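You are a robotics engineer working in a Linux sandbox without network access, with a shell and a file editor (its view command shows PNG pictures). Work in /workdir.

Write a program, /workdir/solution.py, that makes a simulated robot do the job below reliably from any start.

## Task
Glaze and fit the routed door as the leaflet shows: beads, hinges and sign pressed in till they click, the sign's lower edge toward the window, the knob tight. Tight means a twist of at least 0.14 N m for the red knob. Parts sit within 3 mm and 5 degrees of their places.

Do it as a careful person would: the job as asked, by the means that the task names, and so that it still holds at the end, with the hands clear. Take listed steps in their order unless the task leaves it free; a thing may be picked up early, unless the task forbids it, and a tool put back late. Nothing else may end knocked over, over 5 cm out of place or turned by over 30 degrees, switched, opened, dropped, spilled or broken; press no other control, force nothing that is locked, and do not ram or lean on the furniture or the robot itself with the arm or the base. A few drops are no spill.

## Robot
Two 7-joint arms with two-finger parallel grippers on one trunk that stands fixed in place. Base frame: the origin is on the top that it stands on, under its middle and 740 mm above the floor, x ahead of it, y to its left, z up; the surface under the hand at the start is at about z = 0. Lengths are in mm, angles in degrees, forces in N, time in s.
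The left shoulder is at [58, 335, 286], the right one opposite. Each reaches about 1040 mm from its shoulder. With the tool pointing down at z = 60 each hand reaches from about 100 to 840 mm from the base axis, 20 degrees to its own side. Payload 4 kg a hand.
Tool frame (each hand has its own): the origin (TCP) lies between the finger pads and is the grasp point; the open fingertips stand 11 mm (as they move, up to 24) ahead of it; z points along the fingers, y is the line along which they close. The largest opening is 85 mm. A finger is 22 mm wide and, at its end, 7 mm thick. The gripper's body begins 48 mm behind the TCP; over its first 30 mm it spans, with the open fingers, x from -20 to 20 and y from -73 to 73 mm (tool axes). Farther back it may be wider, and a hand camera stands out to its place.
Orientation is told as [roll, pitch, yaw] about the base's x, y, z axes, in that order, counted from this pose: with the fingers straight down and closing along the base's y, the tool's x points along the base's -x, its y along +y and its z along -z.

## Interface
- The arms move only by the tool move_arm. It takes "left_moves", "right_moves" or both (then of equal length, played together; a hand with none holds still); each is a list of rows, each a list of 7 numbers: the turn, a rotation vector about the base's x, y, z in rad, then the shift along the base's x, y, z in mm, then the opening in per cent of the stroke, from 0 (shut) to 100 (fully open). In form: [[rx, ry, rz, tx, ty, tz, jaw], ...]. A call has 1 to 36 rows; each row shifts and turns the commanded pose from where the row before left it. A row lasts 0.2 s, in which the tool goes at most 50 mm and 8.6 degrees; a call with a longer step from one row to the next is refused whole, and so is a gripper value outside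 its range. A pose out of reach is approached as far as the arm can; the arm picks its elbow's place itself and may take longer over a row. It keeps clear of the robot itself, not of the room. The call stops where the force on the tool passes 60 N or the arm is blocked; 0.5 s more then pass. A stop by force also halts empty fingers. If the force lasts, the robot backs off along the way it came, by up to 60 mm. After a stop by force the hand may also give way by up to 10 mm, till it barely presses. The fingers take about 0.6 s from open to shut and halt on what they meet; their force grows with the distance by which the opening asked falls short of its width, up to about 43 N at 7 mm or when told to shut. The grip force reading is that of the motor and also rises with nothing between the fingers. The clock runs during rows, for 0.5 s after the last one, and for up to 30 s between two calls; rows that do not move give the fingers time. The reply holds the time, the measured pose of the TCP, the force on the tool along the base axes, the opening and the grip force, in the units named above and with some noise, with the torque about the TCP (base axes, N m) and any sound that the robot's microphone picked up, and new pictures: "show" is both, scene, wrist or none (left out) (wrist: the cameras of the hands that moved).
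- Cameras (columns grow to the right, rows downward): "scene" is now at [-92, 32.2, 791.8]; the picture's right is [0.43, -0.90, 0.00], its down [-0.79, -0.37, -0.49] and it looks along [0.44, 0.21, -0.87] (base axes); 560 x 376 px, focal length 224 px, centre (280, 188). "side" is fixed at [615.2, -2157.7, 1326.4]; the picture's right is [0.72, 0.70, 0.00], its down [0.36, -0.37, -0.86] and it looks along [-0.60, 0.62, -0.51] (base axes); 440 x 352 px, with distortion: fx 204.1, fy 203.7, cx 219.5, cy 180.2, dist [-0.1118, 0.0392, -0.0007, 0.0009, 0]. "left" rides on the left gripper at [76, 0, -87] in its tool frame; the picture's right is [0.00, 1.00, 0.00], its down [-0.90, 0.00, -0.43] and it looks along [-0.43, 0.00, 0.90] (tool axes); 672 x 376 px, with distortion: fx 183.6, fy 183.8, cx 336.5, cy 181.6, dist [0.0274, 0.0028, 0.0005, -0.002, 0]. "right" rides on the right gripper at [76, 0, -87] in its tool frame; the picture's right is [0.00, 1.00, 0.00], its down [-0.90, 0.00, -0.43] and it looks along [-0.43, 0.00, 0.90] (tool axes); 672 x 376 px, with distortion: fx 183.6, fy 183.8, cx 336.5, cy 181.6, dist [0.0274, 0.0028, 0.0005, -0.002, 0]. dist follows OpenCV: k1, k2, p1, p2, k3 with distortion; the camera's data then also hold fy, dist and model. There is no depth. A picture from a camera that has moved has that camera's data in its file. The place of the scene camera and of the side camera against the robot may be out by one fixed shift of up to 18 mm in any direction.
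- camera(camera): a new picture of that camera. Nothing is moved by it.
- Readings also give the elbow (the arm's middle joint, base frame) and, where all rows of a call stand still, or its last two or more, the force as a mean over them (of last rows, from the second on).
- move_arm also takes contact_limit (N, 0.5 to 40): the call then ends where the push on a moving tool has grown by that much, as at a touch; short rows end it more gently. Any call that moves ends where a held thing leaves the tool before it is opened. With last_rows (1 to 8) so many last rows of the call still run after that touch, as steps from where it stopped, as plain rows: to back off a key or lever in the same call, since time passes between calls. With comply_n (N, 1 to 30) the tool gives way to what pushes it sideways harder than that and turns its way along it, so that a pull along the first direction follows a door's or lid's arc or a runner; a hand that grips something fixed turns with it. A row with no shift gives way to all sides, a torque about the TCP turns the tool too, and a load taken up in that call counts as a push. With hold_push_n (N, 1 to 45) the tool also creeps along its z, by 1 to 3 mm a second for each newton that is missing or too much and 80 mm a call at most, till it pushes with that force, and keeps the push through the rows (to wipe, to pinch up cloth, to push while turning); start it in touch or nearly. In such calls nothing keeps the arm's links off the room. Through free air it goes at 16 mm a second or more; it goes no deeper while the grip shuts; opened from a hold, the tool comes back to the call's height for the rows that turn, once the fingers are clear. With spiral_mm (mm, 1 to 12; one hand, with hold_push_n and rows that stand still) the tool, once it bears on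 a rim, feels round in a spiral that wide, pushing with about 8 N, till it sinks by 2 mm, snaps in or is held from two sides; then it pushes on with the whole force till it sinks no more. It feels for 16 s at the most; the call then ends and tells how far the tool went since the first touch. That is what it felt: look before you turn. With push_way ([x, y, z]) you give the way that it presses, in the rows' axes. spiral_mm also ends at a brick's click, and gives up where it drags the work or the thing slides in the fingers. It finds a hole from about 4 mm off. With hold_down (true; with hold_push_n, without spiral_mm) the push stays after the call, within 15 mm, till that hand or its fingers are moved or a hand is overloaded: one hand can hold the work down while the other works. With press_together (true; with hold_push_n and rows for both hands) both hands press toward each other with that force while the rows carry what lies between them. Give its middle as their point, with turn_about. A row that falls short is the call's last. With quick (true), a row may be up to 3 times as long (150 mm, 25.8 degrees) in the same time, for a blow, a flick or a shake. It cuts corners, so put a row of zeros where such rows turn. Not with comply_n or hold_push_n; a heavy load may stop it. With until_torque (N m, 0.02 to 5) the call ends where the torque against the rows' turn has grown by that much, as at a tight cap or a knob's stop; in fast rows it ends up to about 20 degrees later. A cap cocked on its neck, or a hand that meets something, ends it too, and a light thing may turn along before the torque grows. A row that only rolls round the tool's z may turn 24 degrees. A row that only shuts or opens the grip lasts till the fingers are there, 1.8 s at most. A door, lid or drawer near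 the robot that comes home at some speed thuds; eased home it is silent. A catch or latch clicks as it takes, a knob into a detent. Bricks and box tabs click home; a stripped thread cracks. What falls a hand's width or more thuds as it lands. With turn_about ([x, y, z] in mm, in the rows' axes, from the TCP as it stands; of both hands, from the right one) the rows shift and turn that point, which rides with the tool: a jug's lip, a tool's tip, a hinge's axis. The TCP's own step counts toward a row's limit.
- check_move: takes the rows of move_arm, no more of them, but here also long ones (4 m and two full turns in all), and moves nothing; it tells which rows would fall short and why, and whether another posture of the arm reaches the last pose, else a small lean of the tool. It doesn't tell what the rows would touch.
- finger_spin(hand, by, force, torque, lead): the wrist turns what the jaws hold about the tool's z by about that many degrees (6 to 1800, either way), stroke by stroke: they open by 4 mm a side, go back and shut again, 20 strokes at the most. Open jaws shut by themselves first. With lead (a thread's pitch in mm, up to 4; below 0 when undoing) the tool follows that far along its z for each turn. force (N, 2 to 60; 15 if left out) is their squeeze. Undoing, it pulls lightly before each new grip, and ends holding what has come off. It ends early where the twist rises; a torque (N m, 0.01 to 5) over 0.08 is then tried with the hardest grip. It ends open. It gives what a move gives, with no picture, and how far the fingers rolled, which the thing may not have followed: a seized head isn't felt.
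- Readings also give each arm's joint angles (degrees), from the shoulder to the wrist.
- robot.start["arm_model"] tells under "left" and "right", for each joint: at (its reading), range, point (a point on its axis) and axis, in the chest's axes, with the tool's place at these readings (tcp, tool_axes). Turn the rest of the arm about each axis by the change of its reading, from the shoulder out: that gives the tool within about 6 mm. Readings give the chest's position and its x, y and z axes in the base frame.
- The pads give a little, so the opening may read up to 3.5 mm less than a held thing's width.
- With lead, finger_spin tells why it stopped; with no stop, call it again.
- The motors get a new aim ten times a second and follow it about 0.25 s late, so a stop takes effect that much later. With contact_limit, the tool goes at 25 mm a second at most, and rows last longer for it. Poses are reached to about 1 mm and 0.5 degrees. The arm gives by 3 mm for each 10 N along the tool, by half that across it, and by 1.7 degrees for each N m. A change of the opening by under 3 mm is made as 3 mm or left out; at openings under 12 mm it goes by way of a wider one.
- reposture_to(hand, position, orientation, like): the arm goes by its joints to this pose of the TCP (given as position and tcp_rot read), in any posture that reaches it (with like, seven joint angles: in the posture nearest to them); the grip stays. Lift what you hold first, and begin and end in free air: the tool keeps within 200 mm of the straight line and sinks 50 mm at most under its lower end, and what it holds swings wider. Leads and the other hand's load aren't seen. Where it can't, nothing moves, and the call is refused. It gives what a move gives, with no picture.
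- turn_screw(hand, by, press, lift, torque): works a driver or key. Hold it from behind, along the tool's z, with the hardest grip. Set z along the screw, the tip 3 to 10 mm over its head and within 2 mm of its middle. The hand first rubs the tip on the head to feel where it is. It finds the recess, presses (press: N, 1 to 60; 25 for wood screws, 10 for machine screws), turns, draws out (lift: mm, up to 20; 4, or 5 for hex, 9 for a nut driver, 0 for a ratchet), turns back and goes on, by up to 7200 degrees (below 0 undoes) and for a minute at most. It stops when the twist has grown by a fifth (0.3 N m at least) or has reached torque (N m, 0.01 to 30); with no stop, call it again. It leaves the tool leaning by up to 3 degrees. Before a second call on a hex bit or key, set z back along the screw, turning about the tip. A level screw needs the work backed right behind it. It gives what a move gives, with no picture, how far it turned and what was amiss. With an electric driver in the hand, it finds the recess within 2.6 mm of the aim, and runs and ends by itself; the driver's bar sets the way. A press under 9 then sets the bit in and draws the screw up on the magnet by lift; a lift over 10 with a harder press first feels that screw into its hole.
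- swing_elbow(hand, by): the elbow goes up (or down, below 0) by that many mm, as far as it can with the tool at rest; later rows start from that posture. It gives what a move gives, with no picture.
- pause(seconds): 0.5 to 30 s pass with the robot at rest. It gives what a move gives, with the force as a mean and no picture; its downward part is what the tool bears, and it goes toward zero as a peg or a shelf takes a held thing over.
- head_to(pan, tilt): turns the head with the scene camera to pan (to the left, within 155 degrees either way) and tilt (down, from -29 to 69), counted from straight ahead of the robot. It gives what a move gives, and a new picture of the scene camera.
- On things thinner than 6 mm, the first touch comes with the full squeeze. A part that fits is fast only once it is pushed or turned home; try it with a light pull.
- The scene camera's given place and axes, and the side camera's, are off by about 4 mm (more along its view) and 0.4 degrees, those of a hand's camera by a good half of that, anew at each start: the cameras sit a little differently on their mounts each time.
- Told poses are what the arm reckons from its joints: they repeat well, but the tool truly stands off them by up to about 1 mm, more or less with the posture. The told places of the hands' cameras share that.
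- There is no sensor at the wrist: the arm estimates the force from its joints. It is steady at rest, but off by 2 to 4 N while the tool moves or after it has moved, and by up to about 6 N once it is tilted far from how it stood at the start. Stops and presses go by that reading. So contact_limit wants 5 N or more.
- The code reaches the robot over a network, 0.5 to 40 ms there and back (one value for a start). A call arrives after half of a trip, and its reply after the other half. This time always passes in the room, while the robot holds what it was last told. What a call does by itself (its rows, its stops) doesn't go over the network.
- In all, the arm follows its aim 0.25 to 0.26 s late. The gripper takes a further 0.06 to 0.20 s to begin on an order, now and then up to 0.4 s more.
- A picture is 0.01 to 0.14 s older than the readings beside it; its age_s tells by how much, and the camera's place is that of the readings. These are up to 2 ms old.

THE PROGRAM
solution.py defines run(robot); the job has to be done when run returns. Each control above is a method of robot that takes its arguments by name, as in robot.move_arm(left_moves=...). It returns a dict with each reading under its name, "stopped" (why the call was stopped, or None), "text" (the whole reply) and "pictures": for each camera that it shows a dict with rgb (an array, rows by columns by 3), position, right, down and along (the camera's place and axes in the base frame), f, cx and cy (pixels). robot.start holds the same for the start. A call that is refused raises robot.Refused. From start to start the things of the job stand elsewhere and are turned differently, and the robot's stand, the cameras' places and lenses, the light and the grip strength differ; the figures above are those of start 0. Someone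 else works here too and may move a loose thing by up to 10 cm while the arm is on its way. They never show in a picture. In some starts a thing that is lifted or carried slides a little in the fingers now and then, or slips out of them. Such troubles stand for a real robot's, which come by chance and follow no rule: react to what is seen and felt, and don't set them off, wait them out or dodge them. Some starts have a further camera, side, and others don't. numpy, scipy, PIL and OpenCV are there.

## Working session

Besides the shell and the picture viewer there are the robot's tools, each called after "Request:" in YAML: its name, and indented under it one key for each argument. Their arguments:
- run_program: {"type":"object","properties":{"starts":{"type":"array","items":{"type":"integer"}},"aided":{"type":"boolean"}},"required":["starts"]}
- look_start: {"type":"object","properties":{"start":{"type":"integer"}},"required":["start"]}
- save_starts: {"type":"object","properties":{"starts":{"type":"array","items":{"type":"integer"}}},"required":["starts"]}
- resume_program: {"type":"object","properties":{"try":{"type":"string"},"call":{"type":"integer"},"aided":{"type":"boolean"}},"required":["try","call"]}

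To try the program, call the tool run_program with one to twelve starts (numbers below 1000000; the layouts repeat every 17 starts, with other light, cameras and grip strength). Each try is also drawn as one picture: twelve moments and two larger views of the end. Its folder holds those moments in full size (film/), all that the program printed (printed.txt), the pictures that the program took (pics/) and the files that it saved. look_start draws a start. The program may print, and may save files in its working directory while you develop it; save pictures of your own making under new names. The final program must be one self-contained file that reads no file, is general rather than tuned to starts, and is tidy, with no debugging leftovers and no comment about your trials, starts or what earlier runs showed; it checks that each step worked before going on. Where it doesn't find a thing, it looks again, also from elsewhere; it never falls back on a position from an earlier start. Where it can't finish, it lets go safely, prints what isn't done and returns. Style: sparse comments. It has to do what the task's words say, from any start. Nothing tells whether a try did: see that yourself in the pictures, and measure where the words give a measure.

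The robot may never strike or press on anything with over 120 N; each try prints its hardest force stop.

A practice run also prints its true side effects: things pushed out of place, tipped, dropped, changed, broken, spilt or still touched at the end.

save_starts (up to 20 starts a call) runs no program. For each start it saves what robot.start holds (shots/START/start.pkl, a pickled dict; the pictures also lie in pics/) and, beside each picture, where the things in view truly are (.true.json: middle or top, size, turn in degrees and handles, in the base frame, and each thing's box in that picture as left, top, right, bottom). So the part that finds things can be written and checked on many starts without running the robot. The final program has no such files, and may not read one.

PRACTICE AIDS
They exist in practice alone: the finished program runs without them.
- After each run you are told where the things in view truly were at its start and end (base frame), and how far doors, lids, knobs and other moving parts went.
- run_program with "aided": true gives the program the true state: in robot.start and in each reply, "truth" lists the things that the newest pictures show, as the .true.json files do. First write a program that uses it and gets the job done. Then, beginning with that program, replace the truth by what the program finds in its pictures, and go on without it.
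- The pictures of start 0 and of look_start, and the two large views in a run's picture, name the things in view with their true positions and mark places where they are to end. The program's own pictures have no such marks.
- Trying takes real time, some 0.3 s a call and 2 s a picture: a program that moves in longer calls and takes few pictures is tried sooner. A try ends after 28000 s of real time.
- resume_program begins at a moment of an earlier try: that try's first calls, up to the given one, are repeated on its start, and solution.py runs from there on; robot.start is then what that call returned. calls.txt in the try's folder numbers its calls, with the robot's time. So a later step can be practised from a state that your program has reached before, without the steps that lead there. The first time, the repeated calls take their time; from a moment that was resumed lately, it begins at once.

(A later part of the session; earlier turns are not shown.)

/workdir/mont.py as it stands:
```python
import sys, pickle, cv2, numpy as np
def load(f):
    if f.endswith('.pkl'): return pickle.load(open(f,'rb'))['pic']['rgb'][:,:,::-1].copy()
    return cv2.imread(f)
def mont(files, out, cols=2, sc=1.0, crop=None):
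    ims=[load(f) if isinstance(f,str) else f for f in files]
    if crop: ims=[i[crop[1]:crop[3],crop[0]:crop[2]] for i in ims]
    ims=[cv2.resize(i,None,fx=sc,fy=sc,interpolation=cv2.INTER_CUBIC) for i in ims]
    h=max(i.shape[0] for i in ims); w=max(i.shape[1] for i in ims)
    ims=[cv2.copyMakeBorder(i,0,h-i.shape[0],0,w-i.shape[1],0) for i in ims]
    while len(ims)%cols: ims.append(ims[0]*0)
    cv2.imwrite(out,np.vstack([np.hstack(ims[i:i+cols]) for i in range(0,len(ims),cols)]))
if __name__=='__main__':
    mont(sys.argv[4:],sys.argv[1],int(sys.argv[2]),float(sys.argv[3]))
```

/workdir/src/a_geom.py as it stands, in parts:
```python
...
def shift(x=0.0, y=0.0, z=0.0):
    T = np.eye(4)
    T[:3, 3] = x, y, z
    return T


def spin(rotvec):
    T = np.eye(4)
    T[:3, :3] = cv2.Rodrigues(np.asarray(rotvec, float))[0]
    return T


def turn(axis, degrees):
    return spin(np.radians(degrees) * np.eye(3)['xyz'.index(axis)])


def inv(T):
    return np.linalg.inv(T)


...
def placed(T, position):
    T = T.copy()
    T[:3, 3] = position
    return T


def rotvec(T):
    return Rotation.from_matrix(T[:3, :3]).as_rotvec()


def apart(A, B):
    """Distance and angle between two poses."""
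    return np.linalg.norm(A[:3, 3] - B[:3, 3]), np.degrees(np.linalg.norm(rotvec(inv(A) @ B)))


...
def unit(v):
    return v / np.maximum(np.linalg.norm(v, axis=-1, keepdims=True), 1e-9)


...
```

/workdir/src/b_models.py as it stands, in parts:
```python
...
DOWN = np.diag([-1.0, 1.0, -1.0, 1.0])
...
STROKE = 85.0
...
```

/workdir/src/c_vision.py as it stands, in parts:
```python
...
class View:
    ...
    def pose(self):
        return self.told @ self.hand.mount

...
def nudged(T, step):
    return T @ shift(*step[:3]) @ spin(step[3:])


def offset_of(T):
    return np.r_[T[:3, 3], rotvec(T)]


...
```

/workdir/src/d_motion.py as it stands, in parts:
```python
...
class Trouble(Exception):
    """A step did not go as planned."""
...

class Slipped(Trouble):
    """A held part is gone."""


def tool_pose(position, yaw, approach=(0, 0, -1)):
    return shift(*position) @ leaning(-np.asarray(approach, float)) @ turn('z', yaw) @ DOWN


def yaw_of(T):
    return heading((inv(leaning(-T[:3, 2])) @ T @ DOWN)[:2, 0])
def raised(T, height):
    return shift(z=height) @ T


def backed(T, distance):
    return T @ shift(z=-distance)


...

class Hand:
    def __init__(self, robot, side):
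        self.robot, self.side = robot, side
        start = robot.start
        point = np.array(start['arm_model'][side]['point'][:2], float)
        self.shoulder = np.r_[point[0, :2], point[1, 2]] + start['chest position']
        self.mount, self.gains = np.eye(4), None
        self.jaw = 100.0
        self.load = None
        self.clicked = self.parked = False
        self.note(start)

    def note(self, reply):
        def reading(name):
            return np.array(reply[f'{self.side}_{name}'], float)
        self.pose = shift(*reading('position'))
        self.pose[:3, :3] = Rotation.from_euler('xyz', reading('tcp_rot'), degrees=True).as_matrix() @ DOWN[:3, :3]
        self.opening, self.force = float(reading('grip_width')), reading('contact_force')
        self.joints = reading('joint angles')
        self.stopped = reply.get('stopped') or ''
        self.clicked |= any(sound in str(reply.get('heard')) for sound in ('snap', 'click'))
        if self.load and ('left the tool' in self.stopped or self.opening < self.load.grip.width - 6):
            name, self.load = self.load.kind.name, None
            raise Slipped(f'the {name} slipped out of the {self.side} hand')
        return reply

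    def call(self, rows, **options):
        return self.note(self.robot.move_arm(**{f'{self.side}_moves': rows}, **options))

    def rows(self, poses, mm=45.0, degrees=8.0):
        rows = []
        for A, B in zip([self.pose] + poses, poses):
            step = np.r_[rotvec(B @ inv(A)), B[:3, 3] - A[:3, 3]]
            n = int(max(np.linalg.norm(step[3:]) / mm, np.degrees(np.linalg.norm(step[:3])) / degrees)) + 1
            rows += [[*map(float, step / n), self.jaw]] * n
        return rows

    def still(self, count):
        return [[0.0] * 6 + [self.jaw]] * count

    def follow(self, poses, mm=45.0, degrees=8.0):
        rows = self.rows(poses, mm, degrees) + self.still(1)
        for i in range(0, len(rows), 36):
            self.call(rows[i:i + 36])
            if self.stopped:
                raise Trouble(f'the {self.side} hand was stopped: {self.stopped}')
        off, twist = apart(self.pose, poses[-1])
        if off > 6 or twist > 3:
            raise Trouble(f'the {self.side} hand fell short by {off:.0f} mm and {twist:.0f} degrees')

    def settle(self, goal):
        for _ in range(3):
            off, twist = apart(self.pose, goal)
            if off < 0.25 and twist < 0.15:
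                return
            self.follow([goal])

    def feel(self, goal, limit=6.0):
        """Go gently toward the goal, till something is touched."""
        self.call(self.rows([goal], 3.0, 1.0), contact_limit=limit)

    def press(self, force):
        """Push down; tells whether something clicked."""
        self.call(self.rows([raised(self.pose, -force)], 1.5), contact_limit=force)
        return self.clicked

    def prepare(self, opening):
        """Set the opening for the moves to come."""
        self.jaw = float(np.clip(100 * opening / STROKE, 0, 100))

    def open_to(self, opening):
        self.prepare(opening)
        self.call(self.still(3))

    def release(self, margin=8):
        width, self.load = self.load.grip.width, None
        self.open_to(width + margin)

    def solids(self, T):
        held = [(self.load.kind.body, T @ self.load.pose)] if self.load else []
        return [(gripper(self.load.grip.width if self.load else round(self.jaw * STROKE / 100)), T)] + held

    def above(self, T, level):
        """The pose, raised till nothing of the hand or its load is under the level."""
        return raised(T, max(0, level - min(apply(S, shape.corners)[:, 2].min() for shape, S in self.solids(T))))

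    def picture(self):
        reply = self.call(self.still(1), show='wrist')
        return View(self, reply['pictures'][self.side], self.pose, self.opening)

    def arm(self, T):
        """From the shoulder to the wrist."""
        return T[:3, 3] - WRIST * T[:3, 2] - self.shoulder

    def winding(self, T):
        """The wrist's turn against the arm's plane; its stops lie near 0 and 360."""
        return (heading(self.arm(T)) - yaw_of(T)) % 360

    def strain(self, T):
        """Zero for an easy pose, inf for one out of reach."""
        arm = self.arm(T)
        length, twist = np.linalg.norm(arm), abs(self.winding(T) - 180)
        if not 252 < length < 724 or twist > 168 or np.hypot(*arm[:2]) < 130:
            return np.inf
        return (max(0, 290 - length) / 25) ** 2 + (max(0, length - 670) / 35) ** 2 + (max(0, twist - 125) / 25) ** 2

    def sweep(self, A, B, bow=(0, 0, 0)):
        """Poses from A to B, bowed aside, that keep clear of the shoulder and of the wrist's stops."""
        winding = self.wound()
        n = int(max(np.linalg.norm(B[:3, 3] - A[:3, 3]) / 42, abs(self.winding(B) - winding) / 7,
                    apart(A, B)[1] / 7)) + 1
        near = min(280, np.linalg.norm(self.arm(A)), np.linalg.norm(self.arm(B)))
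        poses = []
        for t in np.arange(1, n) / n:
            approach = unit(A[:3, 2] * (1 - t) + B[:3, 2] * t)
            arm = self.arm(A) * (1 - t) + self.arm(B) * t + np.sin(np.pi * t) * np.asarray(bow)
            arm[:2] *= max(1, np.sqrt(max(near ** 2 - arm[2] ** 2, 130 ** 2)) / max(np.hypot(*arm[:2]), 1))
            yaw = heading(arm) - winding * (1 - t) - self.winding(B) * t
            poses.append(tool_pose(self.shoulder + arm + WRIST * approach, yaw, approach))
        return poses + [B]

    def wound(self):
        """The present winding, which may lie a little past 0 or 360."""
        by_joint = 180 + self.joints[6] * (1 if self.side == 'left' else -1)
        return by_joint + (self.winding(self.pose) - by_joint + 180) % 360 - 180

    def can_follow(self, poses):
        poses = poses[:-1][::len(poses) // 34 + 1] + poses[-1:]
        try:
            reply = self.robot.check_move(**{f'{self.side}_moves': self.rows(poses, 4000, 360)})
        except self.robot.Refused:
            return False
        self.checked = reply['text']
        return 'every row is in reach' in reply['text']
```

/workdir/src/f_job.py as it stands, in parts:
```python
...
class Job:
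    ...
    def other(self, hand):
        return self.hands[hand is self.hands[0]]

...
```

```bash
cd /workdir; ls runs; head -c 14000 runs/016_start5/trace.txt
```

```text
002_start7
003_start0
004_start0
005_start0
007_start1
007_start15
008_start1
008_start15
009_start0
010_start0
011_start0
012_start0
013_start0
014_start0
015_start0
016_start0
016_start5
017_start0
[20 30s cpu2] calibrated right [-1.5   1.43  5.04  0.18  0.09  0.02] door [350.5  309.13  -0.02  -0.    -0.01  -0.  ] leaflets [array([169.07, -27.68,   2.99]), array([ 188.99, -917.68,   -0.01])] walls [386, 624]
[34 58s cpu3] calibrated left [-0.17 -0.89 -4.13 -0.17 -0.06  0.02] door [350.14 309.59  -0.02  -0.    -0.01  -0.11] leaflets [array([169.49, -27.83,   3.1 ]), array([ 191.07, -917.79,    0.1 ])] walls [386, 624]
[43 70s cpu4] found pane [251.63 552.34  13.55] [-7.49 -7.65 98.01] like 0.91 [11, 12, 13]
[43 70s cpu4] pick left cost 0.73 lean 3.47 offset 0 fits True
[46 75s cpu4] pregrasp 14 [-0.43  0.08  0.29  0.02 -0.06  0.27] like 0.92
[54 85s cpu4] shut 65.90 off [-0.5   0.29  0.28] [-0.7 -1.5  0.4]
[55 86s cpu5]   along -0.25
[55 86s cpu5] held 15 [-1.06 -0.01  1.74  0.   -1.28 -0.01]
[57 90s cpu5] TROUBLE the pane slipped out of the left hand
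[66 101s cpu6] found pane [290.81 445.74  24.  ] [  0.    -0.   140.57] like 0.92 [16, 17, 18]
[66 101s cpu6] pick left cost 0.87 lean 0.00 offset 0 fits True
[69 104s cpu6] pregrasp 19 [-0.37  0.09  0.53  0.02  0.06  0.16] like 0.94
[77 115s cpu6] shut 65.90 off [ 0.03 -0.19  0.01] [-1.5 -0.1 -0.8]
[78 116s cpu6]   along -0.11
[78 116s cpu6] held 20 [-0.9   0.    1.67  0.   -0.98  0.  ]
[81 122s cpu6]   along -0.49
[81 122s cpu6] in hand 21 [-1.3   0.01  1.96  0.   -1.38  0.  ] like 0.94 0.95
[81 122s cpu6] door [-0.34 -0.24 -0.05 -0.03 -0.02  0.05] 0.08
[89 130s cpu6] seat (0, 0) at [ 0.43 -0.58  0.27  0.2  -0.   -0.24] [-0.4 -0.3 -1.9] True
[90 132s cpu6] pressed [ 1.03 -0.98 -0.63  0.2  -0.   -0.14] [-1.  -0.9  1.3] False
[91 133s cpu6] released [-1.2 -0.1 -0.1]
[93 135s cpu6] placed 22 [ 0.98 -0.59 -0.09 -0.   -0.01 -0.14] 0.92
[102 145s cpu8] found long bead [177.92 349.65   5.5 ] [72.32 64.32 64.32] like 0.85 [23, 24, 25]
[102 145s cpu9] pick right cost 19.42 lean 6.00 offset 56 fits False
[107 158s cpu9] pregrasp 26 [-0.49  0.83  0.01  0.   -0.04  0.03] like 0.96
[115 169s cpu9] shut 17.30 off [ 1.   -0.28 -0.45] [ 1.8 -2.   1.1]
[116 170s cpu10]   along -1.04
[116 170s cpu10] held 27 [-0.8   0.02 -0.41 -0.   -0.36  0.02]
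[116 170s cpu10] handover [370.   0.  95.] offset 0 pitch 0.00
[119 176s cpu10]   along -2.14
[119 176s cpu10] in hand 28 [-1.87  0.02  9.18 -0.   -5.7   0.01] like 0.92 0.94
[119 176s cpu10] door [ 1.79 -1.22 -0.18  0.02 -0.   -0.16] 0.11
[124 183s cpu10] pregrasp 30 [-0.12  1.44  0.95  0.   -0.08  0.4 ] like 0.80
[132 194s cpu10] shut 11.20 off [-0.2  -0.19 -0.2 ] [-3.1  0.6 -0.6]
[133 195s cpu10]   along -0.58
[133 195s cpu10] held 31 [-4.41  0.01 -6.37  0.    6.52  0.01]
[140 206s cpu10]   along -1.78
[140 206s cpu10] in hand 32 [-1.17  0.02  1.36  0.   -0.57  0.02] like 0.88 0.91
[140 206s cpu10] door [-0.87  0.43  0.14 -0.01  0.01 -0.  ] 0.06
[148 214s cpu10] seat (0, 0) at [ 0.65 -0.19  2.7   0.2   0.    0.02] [-1.3 -0.7  1.7] True
[149 217s cpu10]    >> heard: snap
[149 217s cpu10] pressed [ 0.69  0.31 -2.3   0.2  -0.1   0.12] [-2.3  1.1  2.2] True
[150 219s cpu10] released [-0.5  1.1  1.6]
[152 221s cpu10] placed 33 [ 0.2   0.06 -0.01 -0.   -0.02 -0.05] 0.78
[161 232s cpu12] found long bead [124.02  86.46   5.5 ] [63.9  77.06 77.06] like 0.86 [34, 35, 36]
[161 232s cpu100] pick left cost 16.13 lean 0.00 offset -56 fits False
[164 268s cpu100] pregrasp 37 [-0.13 -0.15  0.04  0.   -0.07 -0.01] like 0.90
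[172 278s cpu100] shut 17.30 off [-0.1   0.08  0.14] [-0.7  0.3 -0.8]
[173 279s cpu100]   along -0.29
[173 279s cpu100] held 38 [-0.6   0.01  1.08  0.   -0.32  0.  ]
[173 279s cpu101] handover [370.   0.  95.] offset 16 pitch 0.00
[176 285s cpu101]   along -0.09
[176 285s cpu101] in hand 39 [ 1.24  0.01 -4.71  0.    1.16  0.  ] like 0.90 0.89
[176 285s cpu101] door [0. 0. 0. 0. 0. 0.] inf
[181 291s cpu101] pregrasp 41 [ 0.77  1.09  0.46  0.01 -0.13 -0.4 ] like 0.82
[189 302s cpu101] shut 10.90 off [ 0.67  0.66 -0.27] [ 1.  -0.5 -0.4]
[190 303s cpu101]   along -0.36
[190 303s cpu101] held 42 [-1.16  0.01 -4.7   0.    3.31  0.01]
[197 315s cpu101]   along -0.53
[197 315s cpu101] in hand 43 [-0.85  0.03 -0.3   0.    0.33  0.03] like 0.89 0.88
[197 315s cpu101] door [ 0.17 -0.    0.16 -0.01 -0.    0.05] 0.05
[205 323s cpu101] seat (0, 0) at [ 0.24 -0.02  1.17  0.    0.    0.27] [-0.7 -0.4  1.3] True
[206 327s cpu101]    >> heard: snap
[206 327s cpu101] pressed [-1.1  -0.47 -1.9  -0.1   0.1   0.27] [-1.3 -2.4  3.2] True
[207 328s cpu101] released [-0.6  0.5  0.9]
[209 330s cpu101] placed 44 [ 0.7  -0.32 -0.    0.   -0.    0.23] 0.79
[218 341s cpu103] found short bead [308.12  13.55   5.5 ] [72.   64.86 64.86] like 0.87 [45, 46, 47]
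[218 341s cpu132] pick right cost 14.29 lean 6.00 offset -34 fits False
[221 373s cpu132] pregrasp 48 [ 0.02 -0.16  0.09  0.   -0.    0.01] like 0.92
[229 384s cpu132] shut 16.80 off [ 0.63 -0.4  -0.06] [-1.  -1.   0.4]
[230 384s cpu132]   along 0.04
[230 384s cpu133] held 49 [ 1.96  0.02 -1.01  0.   -3.31  0.  ]
[230 384s cpu133] handover [370.   0.  95.] offset 0 pitch 6.00
[233 389s cpu133]   along 0.20
[233 389s cpu133] in hand 50 [ 4.92  0.02 -0.04  0.   -7.5   0.  ] like 0.89 0.94
[233 389s cpu133] door [-0.32 -0.51  0.1   0.02  0.    0.02] 0.10
[238 396s cpu133] pregrasp 52 [-0.22  0.87  0.03  0.   -0.01 -0.81] like 0.84
[246 407s cpu133] shut 11.20 off [-0.35  0.18  0.08] [-3.2  0.7 -0.1]
[247 407s cpu133]   along 0.03
[247 407s cpu133] held 53 [ 0.    0.01  0.74  0.   -0.67  0.01]
[254 418s cpu133]   along -1.28
[254 418s cpu133] in hand 54 [-0.5  -0.    6.03 -0.   -0.72 -0.  ] like 0.74 0.79
[254 418s cpu133] door [-0.36  0.4   0.08 -0.02 -0.    0.07] 0.09
[262 426s cpu133] seat (0, 0) at [ 0.73 -0.47 15.02  0.2   0.4  -0.1 ] [-1.6 -0.5  1.6] True
[262 426s cpu133] not in 15.04 [-1.6 -0.5  1.6]
[264 428s cpu133]   along -1.79
[264 428s cpu133] in hand 55 [-1.05 -0.01  5.08 -0.    0.32 -0.  ] like 0.75 0.81
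[264 428s cpu133] door [-0.18  0.12  0.23 -0.03  0.    0.  ] 0.09
[272 436s cpu133] seat (0, 0) at [ 0.83 -0.26  3.25 -0.   -0.2  -0.22] [-0.9  0.4  2. ] True
[273 439s cpu133]    >> heard: snap
[273 439s cpu133] pressed [-0.46 -0.36 -2.56 -0.   -0.   -0.22] [-1.9  0.3  2.4] True
[274 441s cpu133] released [-0.7 -0.4  1.7]
[276 443s cpu133] placed 56 [-1.04 -0.65 -0.   -0.01  0.   -0.1 ] 0.69
[285 453s cpu135] found short bead [418.78 -55.93   5.5 ] [  7.25 123.82 123.82] like 0.86 [57, 58, 59]
[285 453s cpu151] pick left cost 14.38 lean 6.00 offset -34 fits False
[288 473s cpu151] pregrasp 60 [-0.03 -0.08  0.03  0.    0.12  0.2 ] like 0.85
[296 483s cpu151] shut 17.30 off [-0.11  0.13  0.33] [-1.9  0.1  0.5]
[297 484s cpu151]   along -3.35
[297 484s cpu151] held 61 [-2.66  0.   -1.91 -0.    0.99  0.  ]
[297 484s cpu152] handover [370.   0.  95.] offset 0 pitch 6.00
[300 488s cpu152]   along -1.77
[300 488s cpu152] in hand 62 [-1.63 -0.   -1.05  0.    1.63 -0.  ] like 0.92 0.95
[300 488s cpu152] door [-0.   -0.37 -0.    0.   -0.    0.09] inf
[305 495s cpu152] pregrasp 64 [-0.75  0.67  1.61  0.   -0.01  0.18] like 0.77
[313 505s cpu152] shut 10.90 off [ 0.21 -0.1  -0.26] [ 1.  -0.4 -0.2]
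[314 506s cpu152]   along -0.87
[314 506s cpu152] held 65 [-0.1   0.   -0.74  0.    0.11  0.  ]
[321 520s cpu152]   along -0.72
[321 520s cpu152] in hand 66 [-0.17 -0.01 -0.5  -0.   -0.1  -0.  ] like 0.83 0.82
[321 520s cpu152] door [ 0.75 -0.16 -0.34 -0.01  0.   -0.01] 0.07
[329 529s cpu152] seat (0, 0) at [ 0.28  1.01  0.17  0.    0.1  -0.11] [ 1.2 -2.5  2.2] True
[330 532s cpu152]    >> heard: snap
[330 532s cpu152] pressed [ 0.58  0.31 -2.13  0.    0.1  -0.11] [ 0.5 -2.6  2.5] True
[331 534s cpu152] released [ 1.2 -1.1  1.1]
[333 536s cpu152] placed 67 [-1.32 -0.19  0.01 -0.    0.    0.04] 0.74
[342 546s cpu154] found sign [423.19  71.92   5.8 ] [  -0.    -0.  -158.3] like 0.95 [68, 69, 70]
[342 546s cpu154] pick left cost 3.05 lean 0.00 offset 0 fits True
[348 563s cpu154] pregrasp 71 [-0.07  0.57  0.03 -0.01  0.05  0.09] like 0.95
[356 574s cpu154] shut 25.90 off [ 0.14 -0.19 -0.6 ] [-0.7 -0.9  0.5]
[357 574s cpu154]   along -0.19
[357 574s cpu154] held 72 [-0.35  0.    0.25 -0.    0.14  0.  ]
[360 581s cpu154]   along -0.48
[360 581s cpu154] in hand 73 [-1.59  0.   -0.83 -0.    2.04  0.  ] like 0.94 0.95
[360 581s cpu154] door [-0.69  0.29  0.24 -0.01  0.    0.02] 0.06
[368 589s cpu154] seat (0, 0) at [ 0.12  0.21  1.37  0.    0.2  -0.23] [-1.8 -1.4  0.2] True
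[369 591s cpu154]    >> heard: snap
[369 591s cpu154] pressed [-0.03 -0.21 -0.03  0.2  -0.2  -0.23] [-2.2 -0.2  1.7] True
[370 593s cpu154] released [-1.7  0.9  1.2]
[372 594s cpu155] placed 74 [ 0.37  0.11  0.01 -0.   -0.04 -0.05] 0.93
[381 604s cpu156] found hinge [497.33 590.9   10.16] [-38.21   0.7  173.81] like 0.91 [75, 76, 77]
[381 604s cpu157] pick left cost 2.80 lean 18.80 offset 0 fits True
[384 612s cpu157] pregrasp 78 [-0.71 -0.04  0.14  0.02  0.04  0.02] like 0.94
[392 623s cpu157] shut 40.00 off [-0.82  0.31 -0.16] [-1.2 -1.1 -0.5]
[393 623s cpu157]   along 0.41
[393 623s cpu157] held 79 [ 0.75  0.    0.51  0.   -2.1  -0.  ]
[396 631s cpu157]   along 0.63
[396 631s cpu157] in hand 80 [ 1.05 -0.   -0.59 -0.   -1.26 -0.  ] like 0.96 0.98
[396 631s cpu157] door [ 0.41 -0.21  0.17 -0.   -0.01 -0.06] 0.08
[404 638s cpu157] seat (0, 0) at [-0.75 -0.26  9.64  0.1   0.2  -0.16] [-2.  -0.8  1.1] True
[404 638s cpu157] not in 9.65 [-2.  -0.8  1.1]
[406 640s cpu157]   along 1.25
[406 640s cpu157] in hand 81 [ 0.8   0.    2.62  0.   -1.13 -0.  ] like 0.94 0.96
[406 640s cpu157] door [-0.26  0.1   0.35 -0.   -0.01  0.01] 0.06
[414 648s cpu157] seat (0, 0) at [-0.33 -0.07  9.85  0.1  -0.1   0.03] [-1.1 -2.   1.1] True
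[414 648s cpu157] not in 9.85 [-1.1 -2.   1.1]
[416 650s cpu157]   along 1.30
[416 650s cpu157] in hand 82 [ 1.3  -0.    1.16  0.   -1.06 -0.  ] like 0.95 0.94
[416 650s cpu157] door [ 0.04  0.01  0.12 -0.   -0.01 -0.03] 0.05
[424 658s cpu157] seat (0.8, 0.8) at [ 0.89  0.46  9.75  0.1  -0.1   0.05] [-0.5 -1.3  1.7] True
[424 658s cpu157] not in 9.75 [-0.5 -1.3  1.7]
[426 659s cpu157]   along 0.97
[426 659s cpu157] in hand 83 [ 0.61  0.    0.69  0.    0.81 -0.  ] like 0.94 0.97
[426 659s cpu157] door [-0.02 -0.08  0.13 -0.   -0.01  0.  ] 0.06
[434 667s cpu157] seat (-0.8, -0.8) at [-0.33 -1.68  9.65  0.1  -0.   -0.05] [-0.8  0.   1.6] True
[434 667s cpu157] not in 9.65 [-0.8  0.   1.6]
[435 668s cpu157] TROUBLE the hinge did not go in
[438 670s cpu157]   along 0.42
[438 670s cpu157] in hand 84 [ 1.02  0.   -0.75  0.   -1.47  0.  ] like 0.94 0.93
[438 670s cpu157] door [ 0.04  0.03  0.03  0.   -0.01  0.04] 0.09
[446 678s cpu157] seat (0, 0) at [-0.32  0.94  9.75  0.1  -0.   -0.09] [-1.2 -0.8  1. ] True
[446 678s cpu157] not in 9.75 [-1.2 -0.8  1. ]
[448 680s cpu157]   along 0.38
[448 680s cpu157] in hand 85 [ 1.16 -0.01 -1.2  -0.   -1.63 -0.  ] like 0.93 0.92
[448 680s cpu157] door [ 0.26  0.01  0.23 -0.   -0.01  0.01] 0.06
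[453 685s cpu157] seat (0, 0) at [-0.07 -0.07  9.65  0.1  -0.   -0.1 ] [-0.8  0.1  1.5] True
[453 685s cpu157] not in 9.65 [-0.8  0.1  1.5]
[455 686s cpu157]   along 0.62
[455 686s cpu157] in hand 86 [ 1.09 -0.   -0.81 -0.   -1.39  0.  ] like 0.95 0.95
[455 686s cpu157] door [-0.17 -0.21  0.1   0.   -0.01  0.03] 0.08
[463 694s cpu157] seat (0.8, 0.8) at [ 0.98  1.4   9.65 -0.3  -0.1  -0.16] [-0.5 -0.5  1.2] True
[463 694s cpu157] not in 9.65 [-0.5 -0.5  1.2]
[465 696s cpu157]   along 1.21
[465 696s cpu157] in hand 87 [ 1.3  -0.    1.62  0.   -1.9  -0.  ] like 0.95 0.94
[465 696s cpu157] door [-0.26  0.29  0.21 -0.   -0.01 -0.06] 0.05
[473 704s cpu157] seat (-0.8, -0.8) at [-1.34 -0.9   8.05  0.1  -0.1   0.43] [-1.  -0.5  1.1] True
[473 704s cpu157] not in 8.05 [-1.  -0.5  1.1]
[474 705s cpu157] TROUBLE the hinge did not go in
[477 707s cpu157]   along 0.39
[477 707s cpu157] in hand 88 [ 0.82 -0.01 -0.81 -0.   -1.23 -0.  ] like 0.94 0.93
[477 707s cpu157] door [ 0.14 -0.07  0.06  0.   -0.01  0.  ] 0.12
[485 715s cpu157] seat (0, 0) at [ 0.67 -0.45  9.56  0.1  -0.2  -0.17] [-1.5  0.4  1.5] True
[485 715s cpu157] not in 9.55 [-1.5  0.4  1.5]
[487 716s cpu157]   along 1.48
[487 716s cpu157] in hand 89 [ 0.45 -0.    1.54  0.    2.17 -0.  ] like 0.91 0.90
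[487 716s cpu157] door [ 0.06 -0.05  0.21 -0.   -0.01  0.01] 0.06
[495 724s cpu157] seat (0, 0) at [ 0.43  0.19  9.45  0.3  -0.   -0.06] [ 0.1 -1.4  0.9] True
[495 724s cpu157] not in 9.45 [ 0.1 -1.4  0.9]
[497 726s cpu158]   along 1.49
[497 726s cpu158] in hand 90 [ 0.13  0.    1.86  0.    2.85 -0.  ] like 0.94 0.92
[497 726s cpu158] door [ 0.17 -0.1   0.01  0.   -0.01  0.03] 0.07
[505 734s cpu158] seat (0.8, 0.8) at [ 0.96  0.4   9.54  0.    0.3  -0.22] [-1.  -0.1  0.5] True
[505 734s cpu158] not in 9.55 [-1.  -0.1  0.5]
[507 736s cpu158]   along 1.38
[507 736s cpu158] in hand 91 [ 3.26  0.   -0.75  0.   -4.52 -0.  ] like 0.93 0.93
[507 736s cpu158] door [-0.17  0.21  0.09  0.   -0.01 -0.03] 0.08
[515 743s cpu158] seat (-0.8, -0.8) at [-0.46 -0.77  9.04  0.2   0.2  -0.17] [-0.7 -0.7  0.3] True
[515 743s cpu158] not in 9.05 [-0.7 -0.7  0.3]
[516 744s cpu158] TROUBLE the hinge did not go in
[519 746s cpu158]   along 0.66
[519 746s cpu158] in hand 92 [ 0.68 -0.   -0.15 -0.    0.31 -0.  ] like 0.93 0.95
[519 746s cpu158] door [-0.26  0.05  0.12 -0.   -0.01 -0.05] 0.08
[527 754s cpu158] seat (0, 0) at [ 0.88 -0.79  9.15  0.1  -0.1   0.27] [-1.1 -0.4  0.7] True
[527 754s cpu158] not in 9.15 [-1.1 -0.4  0.7]
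[529 756s cpu158]   along 1.26
[529 756s cpu158] in hand 93 [ 1.94  0.    0.94  0.   -3.32 -0.  ] like 0.93 0.92
[529 756s cpu158] door [ 0.27 -0.31  0.39 -0.   -0.01  0.05] 0.07
[537 764s cpu158] seat (0, 0) at [-0.57 -0.75  9.26 -0.3  -0.2   0.27] [-0.5 -0.9  0.6] True
[537 764s cpu158] not in 9.25 [-0.5 -0.9  0.6]
[539 766s cpu158]   along 0.70
[539 766s cpu158] in hand 94 [ 1.08 -0.   -0.95 -0.    0.18 -0.  ] like 0.91 0.93
[539 766s cpu158] door [-0.15  0.35 -0.01  0.   -0.01  0.01] 0.08
[547 773s cpu158] seat (0.8, 0.8) at [0.91 0.98 9.14 0.1  0.2  0.11] [-0.4  0.1 -0.5] True
[547 773s cpu158] not in 9.15 [-0.4  0.1 -0.5]
[549 775s cpu158]   along 0.71
[549 775s cpu158] in hand 95 [ 0.
```

```bash
cd /workdir; cat off.py sv.py; cat body.py | head -60
```

```text
import glob, pickle, sys, types, time
exec(''.join(open(f).read() for f in sorted(glob.glob('src/*.py'))))
np.set_printoptions(precision=2, suppress=True, linewidth=170)
class FH:
    def __init__(s, side): s.side=side; s.mount=np.eye(4); s.gains=None
def loadv(d, nos=None, mounts=True):
    H={s:FH(s) for s in ('left','right')}; out=[]
    for f in sorted(glob.glob(d+'/v[0-9]*.pkl')):
        no=int(f[-7:-4])
        if nos is not None and no not in nos: continue
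        r=pickle.load(open(f,'rb')); H[r['side']].gains=r.get('gains',H[r['side']].gains); v=View(H[r['side']],r['pic'],r['tool'],r['opening']); v.no=no; v.truth=r['truth']; v.rec=r; out.append(v)
        if mounts: H[r['side']].mount=r['mount']
    return out
def mosaic(views, frame, xs, ys, cell, z=0):
    ch=Chart(frame,xs,ys,cell); P=apply(frame,ch.grid+(0,0,z)); best=np.zeros(P.shape[:2]); im=np.zeros(P.shape,np.uint8)
    for v in views:
        uv=v.pixels(P); w=v.sees(uv)/np.linalg.norm(P-v.pose[:3,3],axis=-1); m=w>best
        im[m]=sample(v.rgb,uv)[m]; best=np.maximum(best,w)
    return im[::-1,::-1,::-1].copy()
def overlay(v, items, sc=2, crop=None):
    im=v.rgb[...,::-1].copy(); im[~v.seen]=(im[~v.seen]*.6+(40,0,0)).astype(np.uint8)
    im=cv2.resize(im,None,fx=sc,fy=sc,interpolation=cv2.INTER_CUBIC); allp=[]
    for shape,T in items:
        pts=shape.outline(apply(inv(T),v.pose[:3,3]))[0] if isinstance(shape,Shape) else shape
        for p in (v.pixels(apply(T,pts))+.5)*sc-.5:
            cv2.circle(im,tuple(np.clip(p,-99,9999).round().astype(int)),1,(255,0,255),-1); allp.append(p)
    if crop:
        allp=np.array(allp); allp=allp[(allp>0).all(1)&(allp<im.shape[1::-1]).all(1)]
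        c=np.clip(((allp.min(0)+allp.max(0))/2).astype(int)-crop*sc//2,0,np.array(im.shape[1::-1])-crop*sc); im=im[c[1]:c[1]+crop*sc,c[0]:c[0]+crop*sc]
    cv2.putText(im,str(getattr(v,'no','')),(3,14),0,.5,(255,255,255)); return im
from mont import mont
ML=shift(4.18,-1.11,3.49)@spin(np.radians((.18,-.16,-.22))); MR=shift(-.31,.07,-2.39)@spin(np.radians((-.25,.05,0)))
def oldv(files,hand,opening=0):
    out=[]
    for f in files:
        d=pickle.load(open(f,'rb')); T=shift(*d['p']); T[:3,:3]=d['R']; v=View(hand,d['pic'],T,opening); v.no=f[-6:-4]; out.append(v)
    return out
def wire(v,S,T,sc=5,crop=100):
    eye=apply(inv(T),v.pose[:3,3]); ray=unit(eye-S.points)
    vis=(((ray*S.normals1).sum(1)>0)|((ray*S.normals2).sum(1)>0))&(S.hit(eye,S.points)>.997)
    return overlay(v,[(S.points[vis],T)],sc,crop)
def startviews(s):
    st=pickle.load(open(f'shots/{s}/start.pkl','rb')); st.setdefault('text',''); rb=types.SimpleNamespace(start=st); out=[]
    for side in ('left','right'):
        h=Hand(rb,side); v=View(h,st['pictures'][side],h.pose,h.opening); v.no=f'{s}{side[0]}'; out.append(v)
    return out
def things(s):
    import json; out={}
    for f in glob.glob(f'shots/{s}/pics/*.true.json'):
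        for t in json.load(open(f))['things']: out[(t['name'],tuple(t['centre']))]=t
    return list(out.values())

KINDS={k.name:k for k,_ in STEPS}
def offset_deg(T): return np.r_[T[:3,3],np.degrees(rotvec(T))]
def marked(v):
    if v.rec.get('door') is not None:
        off=~grown(v.drawn(DOOR,v.rec['door']),2); v.masks['brass']=filled(v.masks['brass']|(v.masks['gleam']&off))
    return v
import sys
exec(open('off.py').read())
d=glob.glob('runs/'+sys.argv[1]+'*')[0]; nos=[int(a) for a in sys.argv[4:]]
vs=loadv(d,nos or None); ims=[]
for v in vs:
    im=v.rgb[...,::-1].copy(); cv2.putText(im,f'{v.no} {v.rec["side"][0]}',(3,16),0,.6,(0,255,255),2); ims.append(im)
mont(ims,'v/a.png',int(sys.argv[2]),float(sys.argv[3]))
def run(robot):
    Job(robot); h = _job[0].hands[0]; h.jaw = 0
    G = raised(h.pose, 20)
    def e(): return offset_deg(placed(h.pose @ inv(G), h.pose[:3, 3] - G[:3, 3]))
    def mv(d, n=1, st=1, **k): h.call([[0, 0, 0, *map(float, np.array(d) / n), 0]] * n + h.still(st), **k); print('  mv', np.array(d, float), n, st, '->', e())
    mv((0, 0, 20))
    for i in range(2): h.call(h.still(1)); print('  still', e())
    for i in range(5): h.follow([G]); print('settle', e())
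    for i in range(5): mv(-e()[:3])
    for d in (.2, .2, .2, .2, -.2, -.2, -.2, -.2, -.2, -.2, 1, 1, -1, -1): mv((d, 0, 0))
    for i in range(3): mv((0, 0, -3))
    mv((0, 0, 9)); mv((0, 0, -9), 3, 0, contact_limit=8); mv((0, 0, 9)); mv((0, 0, -9), 6, 0, contact_limit=8)
```

```bash
cd /workdir; grep -n -A14 "found knob" runs/016_start5/trace.txt | cut -c1-260 | head -40; grep -n "spin\|finger" runs/016_start5/calls.txt | head; grep -h -i "spin" runs/01[0-3]*/printed.txt | cut -c1-250 | head -30
```

```text
325:[785 1020s cpu164] found knob [229.31 -18.35  -0.  ] [-0.   -0.   12.46] like 0.98 [121, 122, 123]
326-[785 1020s cpu164] pick right cost 1.40 lean 0.00 offset 0 fits True
327-[790 1034s cpu164] pregrasp 124 [-0.73 -0.23 -0.04 -0.   -0.    0.18] like 0.96
328-[798 1044s cpu164] shut 31.70 off [-0.03  0.34 -0.21] [-1.  -2.  -0.8]
329-[799 1045s cpu164]   along 0.50
330-[799 1045s cpu164] held 125 [ 1.28  0.   -1.05  0.   -0.52  0.  ]
331-[802 1049s cpu164]   along 0.35
332-[802 1049s cpu164] in hand 126 [-1.09 -0.    0.15 -0.    2.2  -0.  ] like 0.67 0.69
333-[802 1049s cpu164] door [-0.03 -0.37 -0.1  -0.   -0.    0.04] 0.07
334-[810 1057s cpu164] seat (0, 0) at [-0.73  0.28  6.04  0.1  -0.1  -0.07] [-0.9 -1.1  0.4] True
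335-[811 1059s cpu164] pressed [-0.73  0.18  6.04  0.1  -0.1  -0.07] [-1.1 -0.8  0.2] False
336-[812 1081s cpu164] spin 360.00 3  [   0.8     1.3    -0.3    -0.16    0.47 -179.7 ] -68.80
337-[813 1086s cpu164]    >> right hand out of reach, approached as far as the arm can: row 18 (row 18: joint 7 at its end (1 is at the shoulder); short by 0.0 mm and 8.0 degrees)
338-[813 1086s cpu164] TROUBLE the right hand fell short by 2 mm and 50 degrees
339-[814 1086s cpu165]    check right [ 199.9  -572.59  300.  ] lean 0.00 right hand would fall short: row 1, 4 (row 1: joint 7 at its end (1 is at the shoulder); short by 22.0 mm and 0.0 degrees; another posture of the arm reaches the last pose)
812:812 1081.3 s finger_spin
```

```bash
cd /workdir; sed -n '/found knob/,$p' runs/016_start5/trace.txt | cut -c1-250 | sed -n '14,24p'; ls runs/016_start5 | grep -v "^v[0-9]"; grep -n "finger_spin" runs/*/calls.txt | cut -c1-200 | head -30; cat runs/013_start0/printed.txt | cut -c1-250 | head -50
```

```text
[813 1086s cpu164] TROUBLE the right hand fell short by 2 mm and 50 degrees
[814 1086s cpu165]    check right [ 199.9  -572.59  300.  ] lean 0.00 right hand would fall short: row 1, 4 (row 1: joint 7 at its end (1 is at the shoulder); short by 22.0 mm and 0.0 degrees; another posture of the arm reaches the last pose)
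[815 1086s cpu165]    check right [ 199.9  -572.59  300.  ] lean 0.00 right hand would fall short: row 1, 5 (row 1: joint 7 at its end (1 is at the shoulder); short by 46.0 mm and 0.0 degrees; another posture of the arm reaches the last pose)
[816 1086s cpu165]    check right [ 199.9  -572.59  300.  ] lean 0.00 right hand would fall short: row 1 (row 1: joint 7 at its end (1 is at the shoulder); short by 22.0 mm and 0.0 degrees; another posture of the arm reaches the last pose)
[817 1086s cpu165]    check right [ 199.9  -572.59  300.  ] lean 0.00 right hand would fall short: row 1 (row 1: joint 7 at its end (1 is at the shoulder); short by 46.0 mm and 0.0 degrees; another posture of the arm reaches the last pose)
[818 1086s cpu165]    check right [ 199.9  -572.59  300.  ] lean 0.00 right hand would fall short: row 1, 5 (row 1: joint 7 at its end (1 is at the shoulder); short by 92.0 mm and 0.0 degrees; another posture of the arm reaches the last pose)
[819 1086s cpu165]    check right [ 199.9  -572.59  300.  ] lean 0.00 right hand would fall short: row 1 (row 1: joint 7 at its end (1 is at the shoulder); short by 92.0 mm and 0.0 degrees; another posture of the arm reaches the last pose)
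[820 1086s cpu165]    check right [ 199.9  -572.59  300.  ] lean 0.00 right hand would fall short: row 1, 6, 7, 8, 9, 10, 11, 12, 13, 14, 15, 16, 17, 18, 19, 20, 21, 22, 23, 24 (row 1: joint 7 at its end (1 is at the shoulder); short by 162.0 mm and 
[821 1086s cpu165]    check right [ 199.9  -572.59  300.  ] lean 0.00 right hand would fall short: row 1 (row 1: joint 7 at its end (1 is at the shoulder); short by 162.0 mm and 0.0 degrees; another posture of the arm reaches the last pose)
[822 1086s cpu166]    check right [ 199.9  -572.59  300.  ] lean 0.00 right hand would fall short: row 1, 5, 6, 7, 8, 9, 10, 11, 12, 13, 14, 15, 16, 17, 18, 19, 20, 21, 22, 23, 24 (row 1: joint 7 at its end (1 is at the shoulder); short by 22.0 mm an
[823 1086s cpu166]    check right [ 199.9  -572.59  300.  ] lean 0.00 right hand would fall short: row 1, 5, 6, 7, 8, 9, 10, 11, 12, 13, 14, 15, 16, 17, 18, 19, 20, 21, 22, 23, 24 (row 1: joint 7 at its end (1 is at the shoulder); short by 46.0 mm an
calls.txt
film
film.png
pics
printed.txt
solution.py
trace.txt
runs/012_start0/calls.txt:158:158 263.7 s finger_spin
runs/012_start0/calls.txt:160:160 305.7 s finger_spin
runs/012_start0/calls.txt:162:162 339.6 s finger_spin
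runs/012_start0/calls.txt:164:164 374.7 s finger_spin
runs/012_start0/calls.txt:166:166 409.7 s finger_spin
runs/012_start0/calls.txt:168:168 427.9 s finger_spin
runs/013_start0/calls.txt:158:158 263.7 s finger_spin
runs/013_start0/calls.txt:160:160 305.7 s finger_spin
runs/013_start0/calls.txt:162:162 339.6 s finger_spin
runs/013_start0/calls.txt:164:164 374.7 s finger_spin
runs/013_start0/calls.txt:166:166 409.7 s finger_spin
runs/013_start0/calls.txt:168:168 427.9 s finger_spin
runs/013_start0/calls.txt:170:170 439.4 s finger_spin
runs/013_start0/calls.txt:172:172 451.1 s finger_spin
runs/013_start0/calls.txt:174:174 462.9 s finger_spin
runs/013_start0/calls.txt:176:176 474.5 s finger_spin
runs/013_start0/calls.txt:178:178 486.1 s finger_spin
runs/013_start0/calls.txt:180:180 497.8 s finger_spin
runs/013_start0/calls.txt:182:182 513.2 s finger_spin
runs/013_start0/calls.txt:184:184 515.3 s finger_spin
runs/013_start0/calls.txt:186:186 517.3 s finger_spin
runs/013_start0/calls.txt:188:188 519.3 s finger_spin
runs/016_start5/calls.txt:812:812 1081.3 s finger_spin
   >> 427.9 taken
   >> keys {'taken': ''}
   >> 439.4 fingers rolled: 0.0
   >> 439.4 strokes: 2
   >> 439.4 stopped: the twist at the wrist rose to the torque asked for
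   >> keys {'fingers rolled': 0.0, 'strokes': 2}
# 0.18 0.0 2 None the twist at the wrist rose to the torque asked for 30.0 [270.0, 209.0, 40.0]
   >> 451.1 fingers rolled: 0.0
   >> 451.1 strokes: 2
   >> 451.1 stopped: the twist at the wrist rose to the torque asked for
   >> keys {'fingers rolled': 0.0, 'strokes': 2}
# 0.18 0.0 2 None the twist at the wrist rose to the torque asked for 29.0 [270.0, 209.0, 40.0]
   >> 462.9 fingers rolled: 2.0
   >> 462.9 strokes: 2
   >> 462.9 stopped: the twist at the wrist rose to the torque asked for
   >> keys {'fingers rolled': 2.0, 'strokes': 2}
# 0.22 2.0 2 None the twist at the wrist rose to the torque asked for 27.0 [270.0, 209.0, 40.0]
   >> 474.5 fingers rolled: 1.0
   >> 474.5 strokes: 2
   >> 474.5 stopped: the twist at the wrist rose to the torque asked for
   >> keys {'fingers rolled': 1.0, 'strokes': 2}
# 0.26 1.0 2 None the twist at the wrist rose to the torque asked for 26.0 [270.0, 209.0, 40.0]
   >> 486.1 fingers rolled: 1.0
   >> 486.1 strokes: 2
   >> 486.1 stopped: the twist at the wrist rose to the torque asked for
   >> keys {'fingers rolled': 1.0, 'strokes': 2}
# 0.3 1.0 2 None the twist at the wrist rose to the torque asked for 25.0 [270.0, 210.0, 40.0]
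   >> 497.8 fingers rolled: 1.0
   >> 497.8 strokes: 2
   >> 497.8 stopped: the twist at the wrist rose to the torque asked for
   >> keys {'fingers rolled': 1.0, 'strokes': 2}
# 0.36 1.0 2 None the twist at the wrist rose to the torque asked for 28.0 [269.0, 209.0, 40.0]
   >> 513.2 fingers rolled: 1.0
   >> 513.2 strokes: 1
   >> 513.2 stopped: the grip shut on nothing
   >> keys {'fingers rolled': 1.0, 'strokes': 1}
# 0.45 1.0 1 None the grip shut on nothing 26.0 [269.0, 210.0, 40.0]
   >> 515.3 fingers rolled: 0.0
   >> 515.3 strokes: 0
   >> 515.3 stopped: the jaws are shut, and hold nothing
   >> keys {'fingers rolled': 0.0, 'strokes': 0}
# 0.6 0.0 0 None the jaws are shut, and hold nothing 26.0 [269.0, 210.0, 40.0]
   >> 517.3 fingers rolled: 0.0
   >> 517.3 strokes: 0
   >> 517.3 stopped: the jaws are shut, and hold nothing
   >> keys {'fingers rolled': 0.0, 'strokes': 0}
# 0.8 0.0 0 None the jaws are shut, and hold nothing 26.0 [269.0, 210.0, 40.0]
   >> 519.3 fingers rolled: 0.0
   >> 519.3 strokes: 0
   >> 519.3 stopped: the jaws are shut, and hold nothing
```

```bash
cd /workdir; cp -r src old/src_ctx3; python3 - <<'EOF'
import re
p='src/d_motion.py'; s=open(p).read()
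a=s.index("class Slipped"); b=s.index("def tool_pose")
s=s[:a]+'''class Slipped(Trouble):
    """A held part is gone."""

    def __init__(self, hand):
        super().__init__(f'the {hand.load.kind.name} slipped out of the {hand.side} hand')
        self.place = hand.pose[:3, 3]


'''+s[b:]
a=s.index("class Hand:"); b=s.index("    def solids(self, T):")
s=s[:a]+'''class Hand:
    def __init__(self, robot, side):
        self.robot, self.side, self.other = robot, side, None
        start = robot.start
        point = np.array(start['arm_model'][side]['point'][:2], float)
        self.shoulder = np.r_[point[0, :2], point[1, 2]] + start['chest position']
        self.mount, self.gains = np.eye(4), None
        self.jaw, self.load, self.stopped = 100.0, None, ''
        self.clicked = self.parked = False
        self.read(start)
        self.aim = self.pose

    def read(self, reply):
        def reading(name):
            return np.array(reply[f'{self.side}_{name}'], float)
        self.pose = shift(*reading('position'))
        self.pose[:3, :3] = Rotation.from_euler('xyz', reading('tcp_rot'), degrees=True).as_matrix() @ DOWN[:3, :3]
        self.opening, self.joints = float(reading('grip_width')), reading('joint angles')

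    def note(self, reply, rows=None):
        self.read(reply)
        self.other.read(reply)
        self.stopped = reply.get('stopped') or ''
        self.clicked |= any(sound in str(reply.get('heard')) for sound in ('snap', 'click'))
        self.track(rows)
        for hand in (self, self.other):
            if hand.load and (hand.opening < hand.load.grip.width - 6 or hand is self and 'left the' in self.stopped):
                slip, hand.load = Slipped(hand), None
                raise slip
        return reply

    def track(self, rows):
        """Keep up with the commanded pose, round which the measured one scatters."""
        if rows is None:
            self.aim = self.pose
        elif (steps := np.array(rows)[:, :6]).any():
            for step in steps:
                self.aim = placed(spin(step[:3]) @ self.aim, self.aim[:3, 3] + step[3:])
            if self.stopped:
                way = unit(steps[-1, 3:])
                self.aim = shift(*way * (way @ (self.pose - self.aim)[:3, 3])) @ self.aim
            off, twist = apart(self.aim, self.pose)
            self.aim = nudged(self.aim, (0.3 if off < 2 and twist < 1 else 1) * offset_of(inv(self.aim) @ self.pose))

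    def call(self, rows, **options):
        reply = self.robot.move_arm(**{f'{self.side}_moves': rows}, **options)
        return self.note(reply, None if 'hold_push_n' in options else rows)

    def rows(self, poses, mm=45.0, degrees=8.0):
        rows = []
        for A, B in zip([self.aim] + poses, poses):
            step = np.r_[rotvec(B @ inv(A)), B[:3, 3] - A[:3, 3]]
            n = int(max(np.linalg.norm(step[3:]) / mm, np.degrees(np.linalg.norm(step[:3])) / degrees)) + 1
            rows += [[*map(float, step / n), self.jaw]] * n
        return rows

    def still(self, count):
        return [[0.0] * 6 + [self.jaw]] * count

    def follow(self, poses):
        for _ in range(2):
            rows = self.rows(poses) + self.still(1)
            for i in range(0, len(rows), 36):
                self.call(rows[i:i + 36])
                if self.stopped:
                    raise Trouble(f'the {self.side} hand was stopped: {self.stopped}')
            off, twist = apart(self.pose, poses[-1])
            if off < 4 and twist < 2:
                return
            if off > 15 or twist > 6:
                break
            poses = poses[-1:]
        raise Trouble(f'the {self.side} hand fell short by {off:.0f} mm and {twist:.0f} degrees')

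    def feel(self, *poses):
        """Go gently through the poses, till something is touched."""
        rows = self.rows(list(poses), 3.0, 1.0)
        for i in range(0, len(rows), 36):
            self.call(rows[i:i + 36], contact_limit=6)
            if self.stopped:
                return

    def press(self, *forces):
        """Push down, ever harder; tells whether something clicked."""
        for force in forces:
            if not self.clicked:
                self.call(self.rows([raised(self.aim, -force)], 1.5), contact_limit=force)
        return self.clicked

    def grope(self):
        """Feel round for the hole under the load."""
        self.call(self.still(3), hold_push_n=10, spiral_mm=3, push_way=[0, 0, -1])

    def finger_spin(self, degrees):
        reply = self.robot.finger_spin(hand=self.side, by=degrees, force=15, torque=0.22, lead=np.sign(degrees) * PITCH)
        return self.note(reply)['fingers rolled']

    def prepare(self, opening):
        """Set the opening for the moves to come."""
        self.jaw = float(np.clip(100 * opening / STROKE, 0, 100))

    def open_to(self, opening):
        self.prepare(opening)
        self.call(self.still(3))

    def release(self, margin=8):
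        width, self.load = self.load.grip.width, None
        self.open_to(width + margin)

    def back_off(self, distance=45):
        self.follow([backed(self.aim, distance)])

'''+s[b:]
s=s.replace('''    def can_follow(self, poses):''','''    def unwind(self):
        if excess := self.wound() - np.clip(self.wound(), 10, 350):
            self.follow([self.aim @ turn('z', -excess - 10 * np.sign(excess))])

    def can_follow(self, poses):''')
open(p,'w').write(s)
EOF
grep -n "thud\|heard" runs/016_start5/trace.txt | head -3; python3 - <<'EOF'
import pickle
st=pickle.load(open('/workdir/shots/5/start.pkl','rb')); print(st.keys()); print(st['arm_model']['left']['range'])
EOF
```

```text
41:[149 217s cpu10]    >> heard: snap
63:[206 327s cpu101]    >> heard: snap
90:[273 439s cpu133]    >> heard: snap
dict_keys(['stopped', 'text', 'time_s', 'left_position', 'left_tcp_rot', 'left_contact_force', 'left_moment', 'left_grip_width', 'left_grasp_force', 'left_joint angles', 'left_elbow', 'right_position', 'right_tcp_rot', 'right_contact_force', 'right_moment', 'right_grip_width', 'right_grasp_force', 'right_joint angles', 'right_elbow', 'chest position', 'chest axes', 'head pan, tilt', 'pictures', 'arm_model'])
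[[-175.0, 175.0], [-126.0, 126.0], [-175.0, 175.0], [2.0, 145.0], [-175.0, 175.0], [-117.0, 117.0], [-175.0, 175.0]]
```

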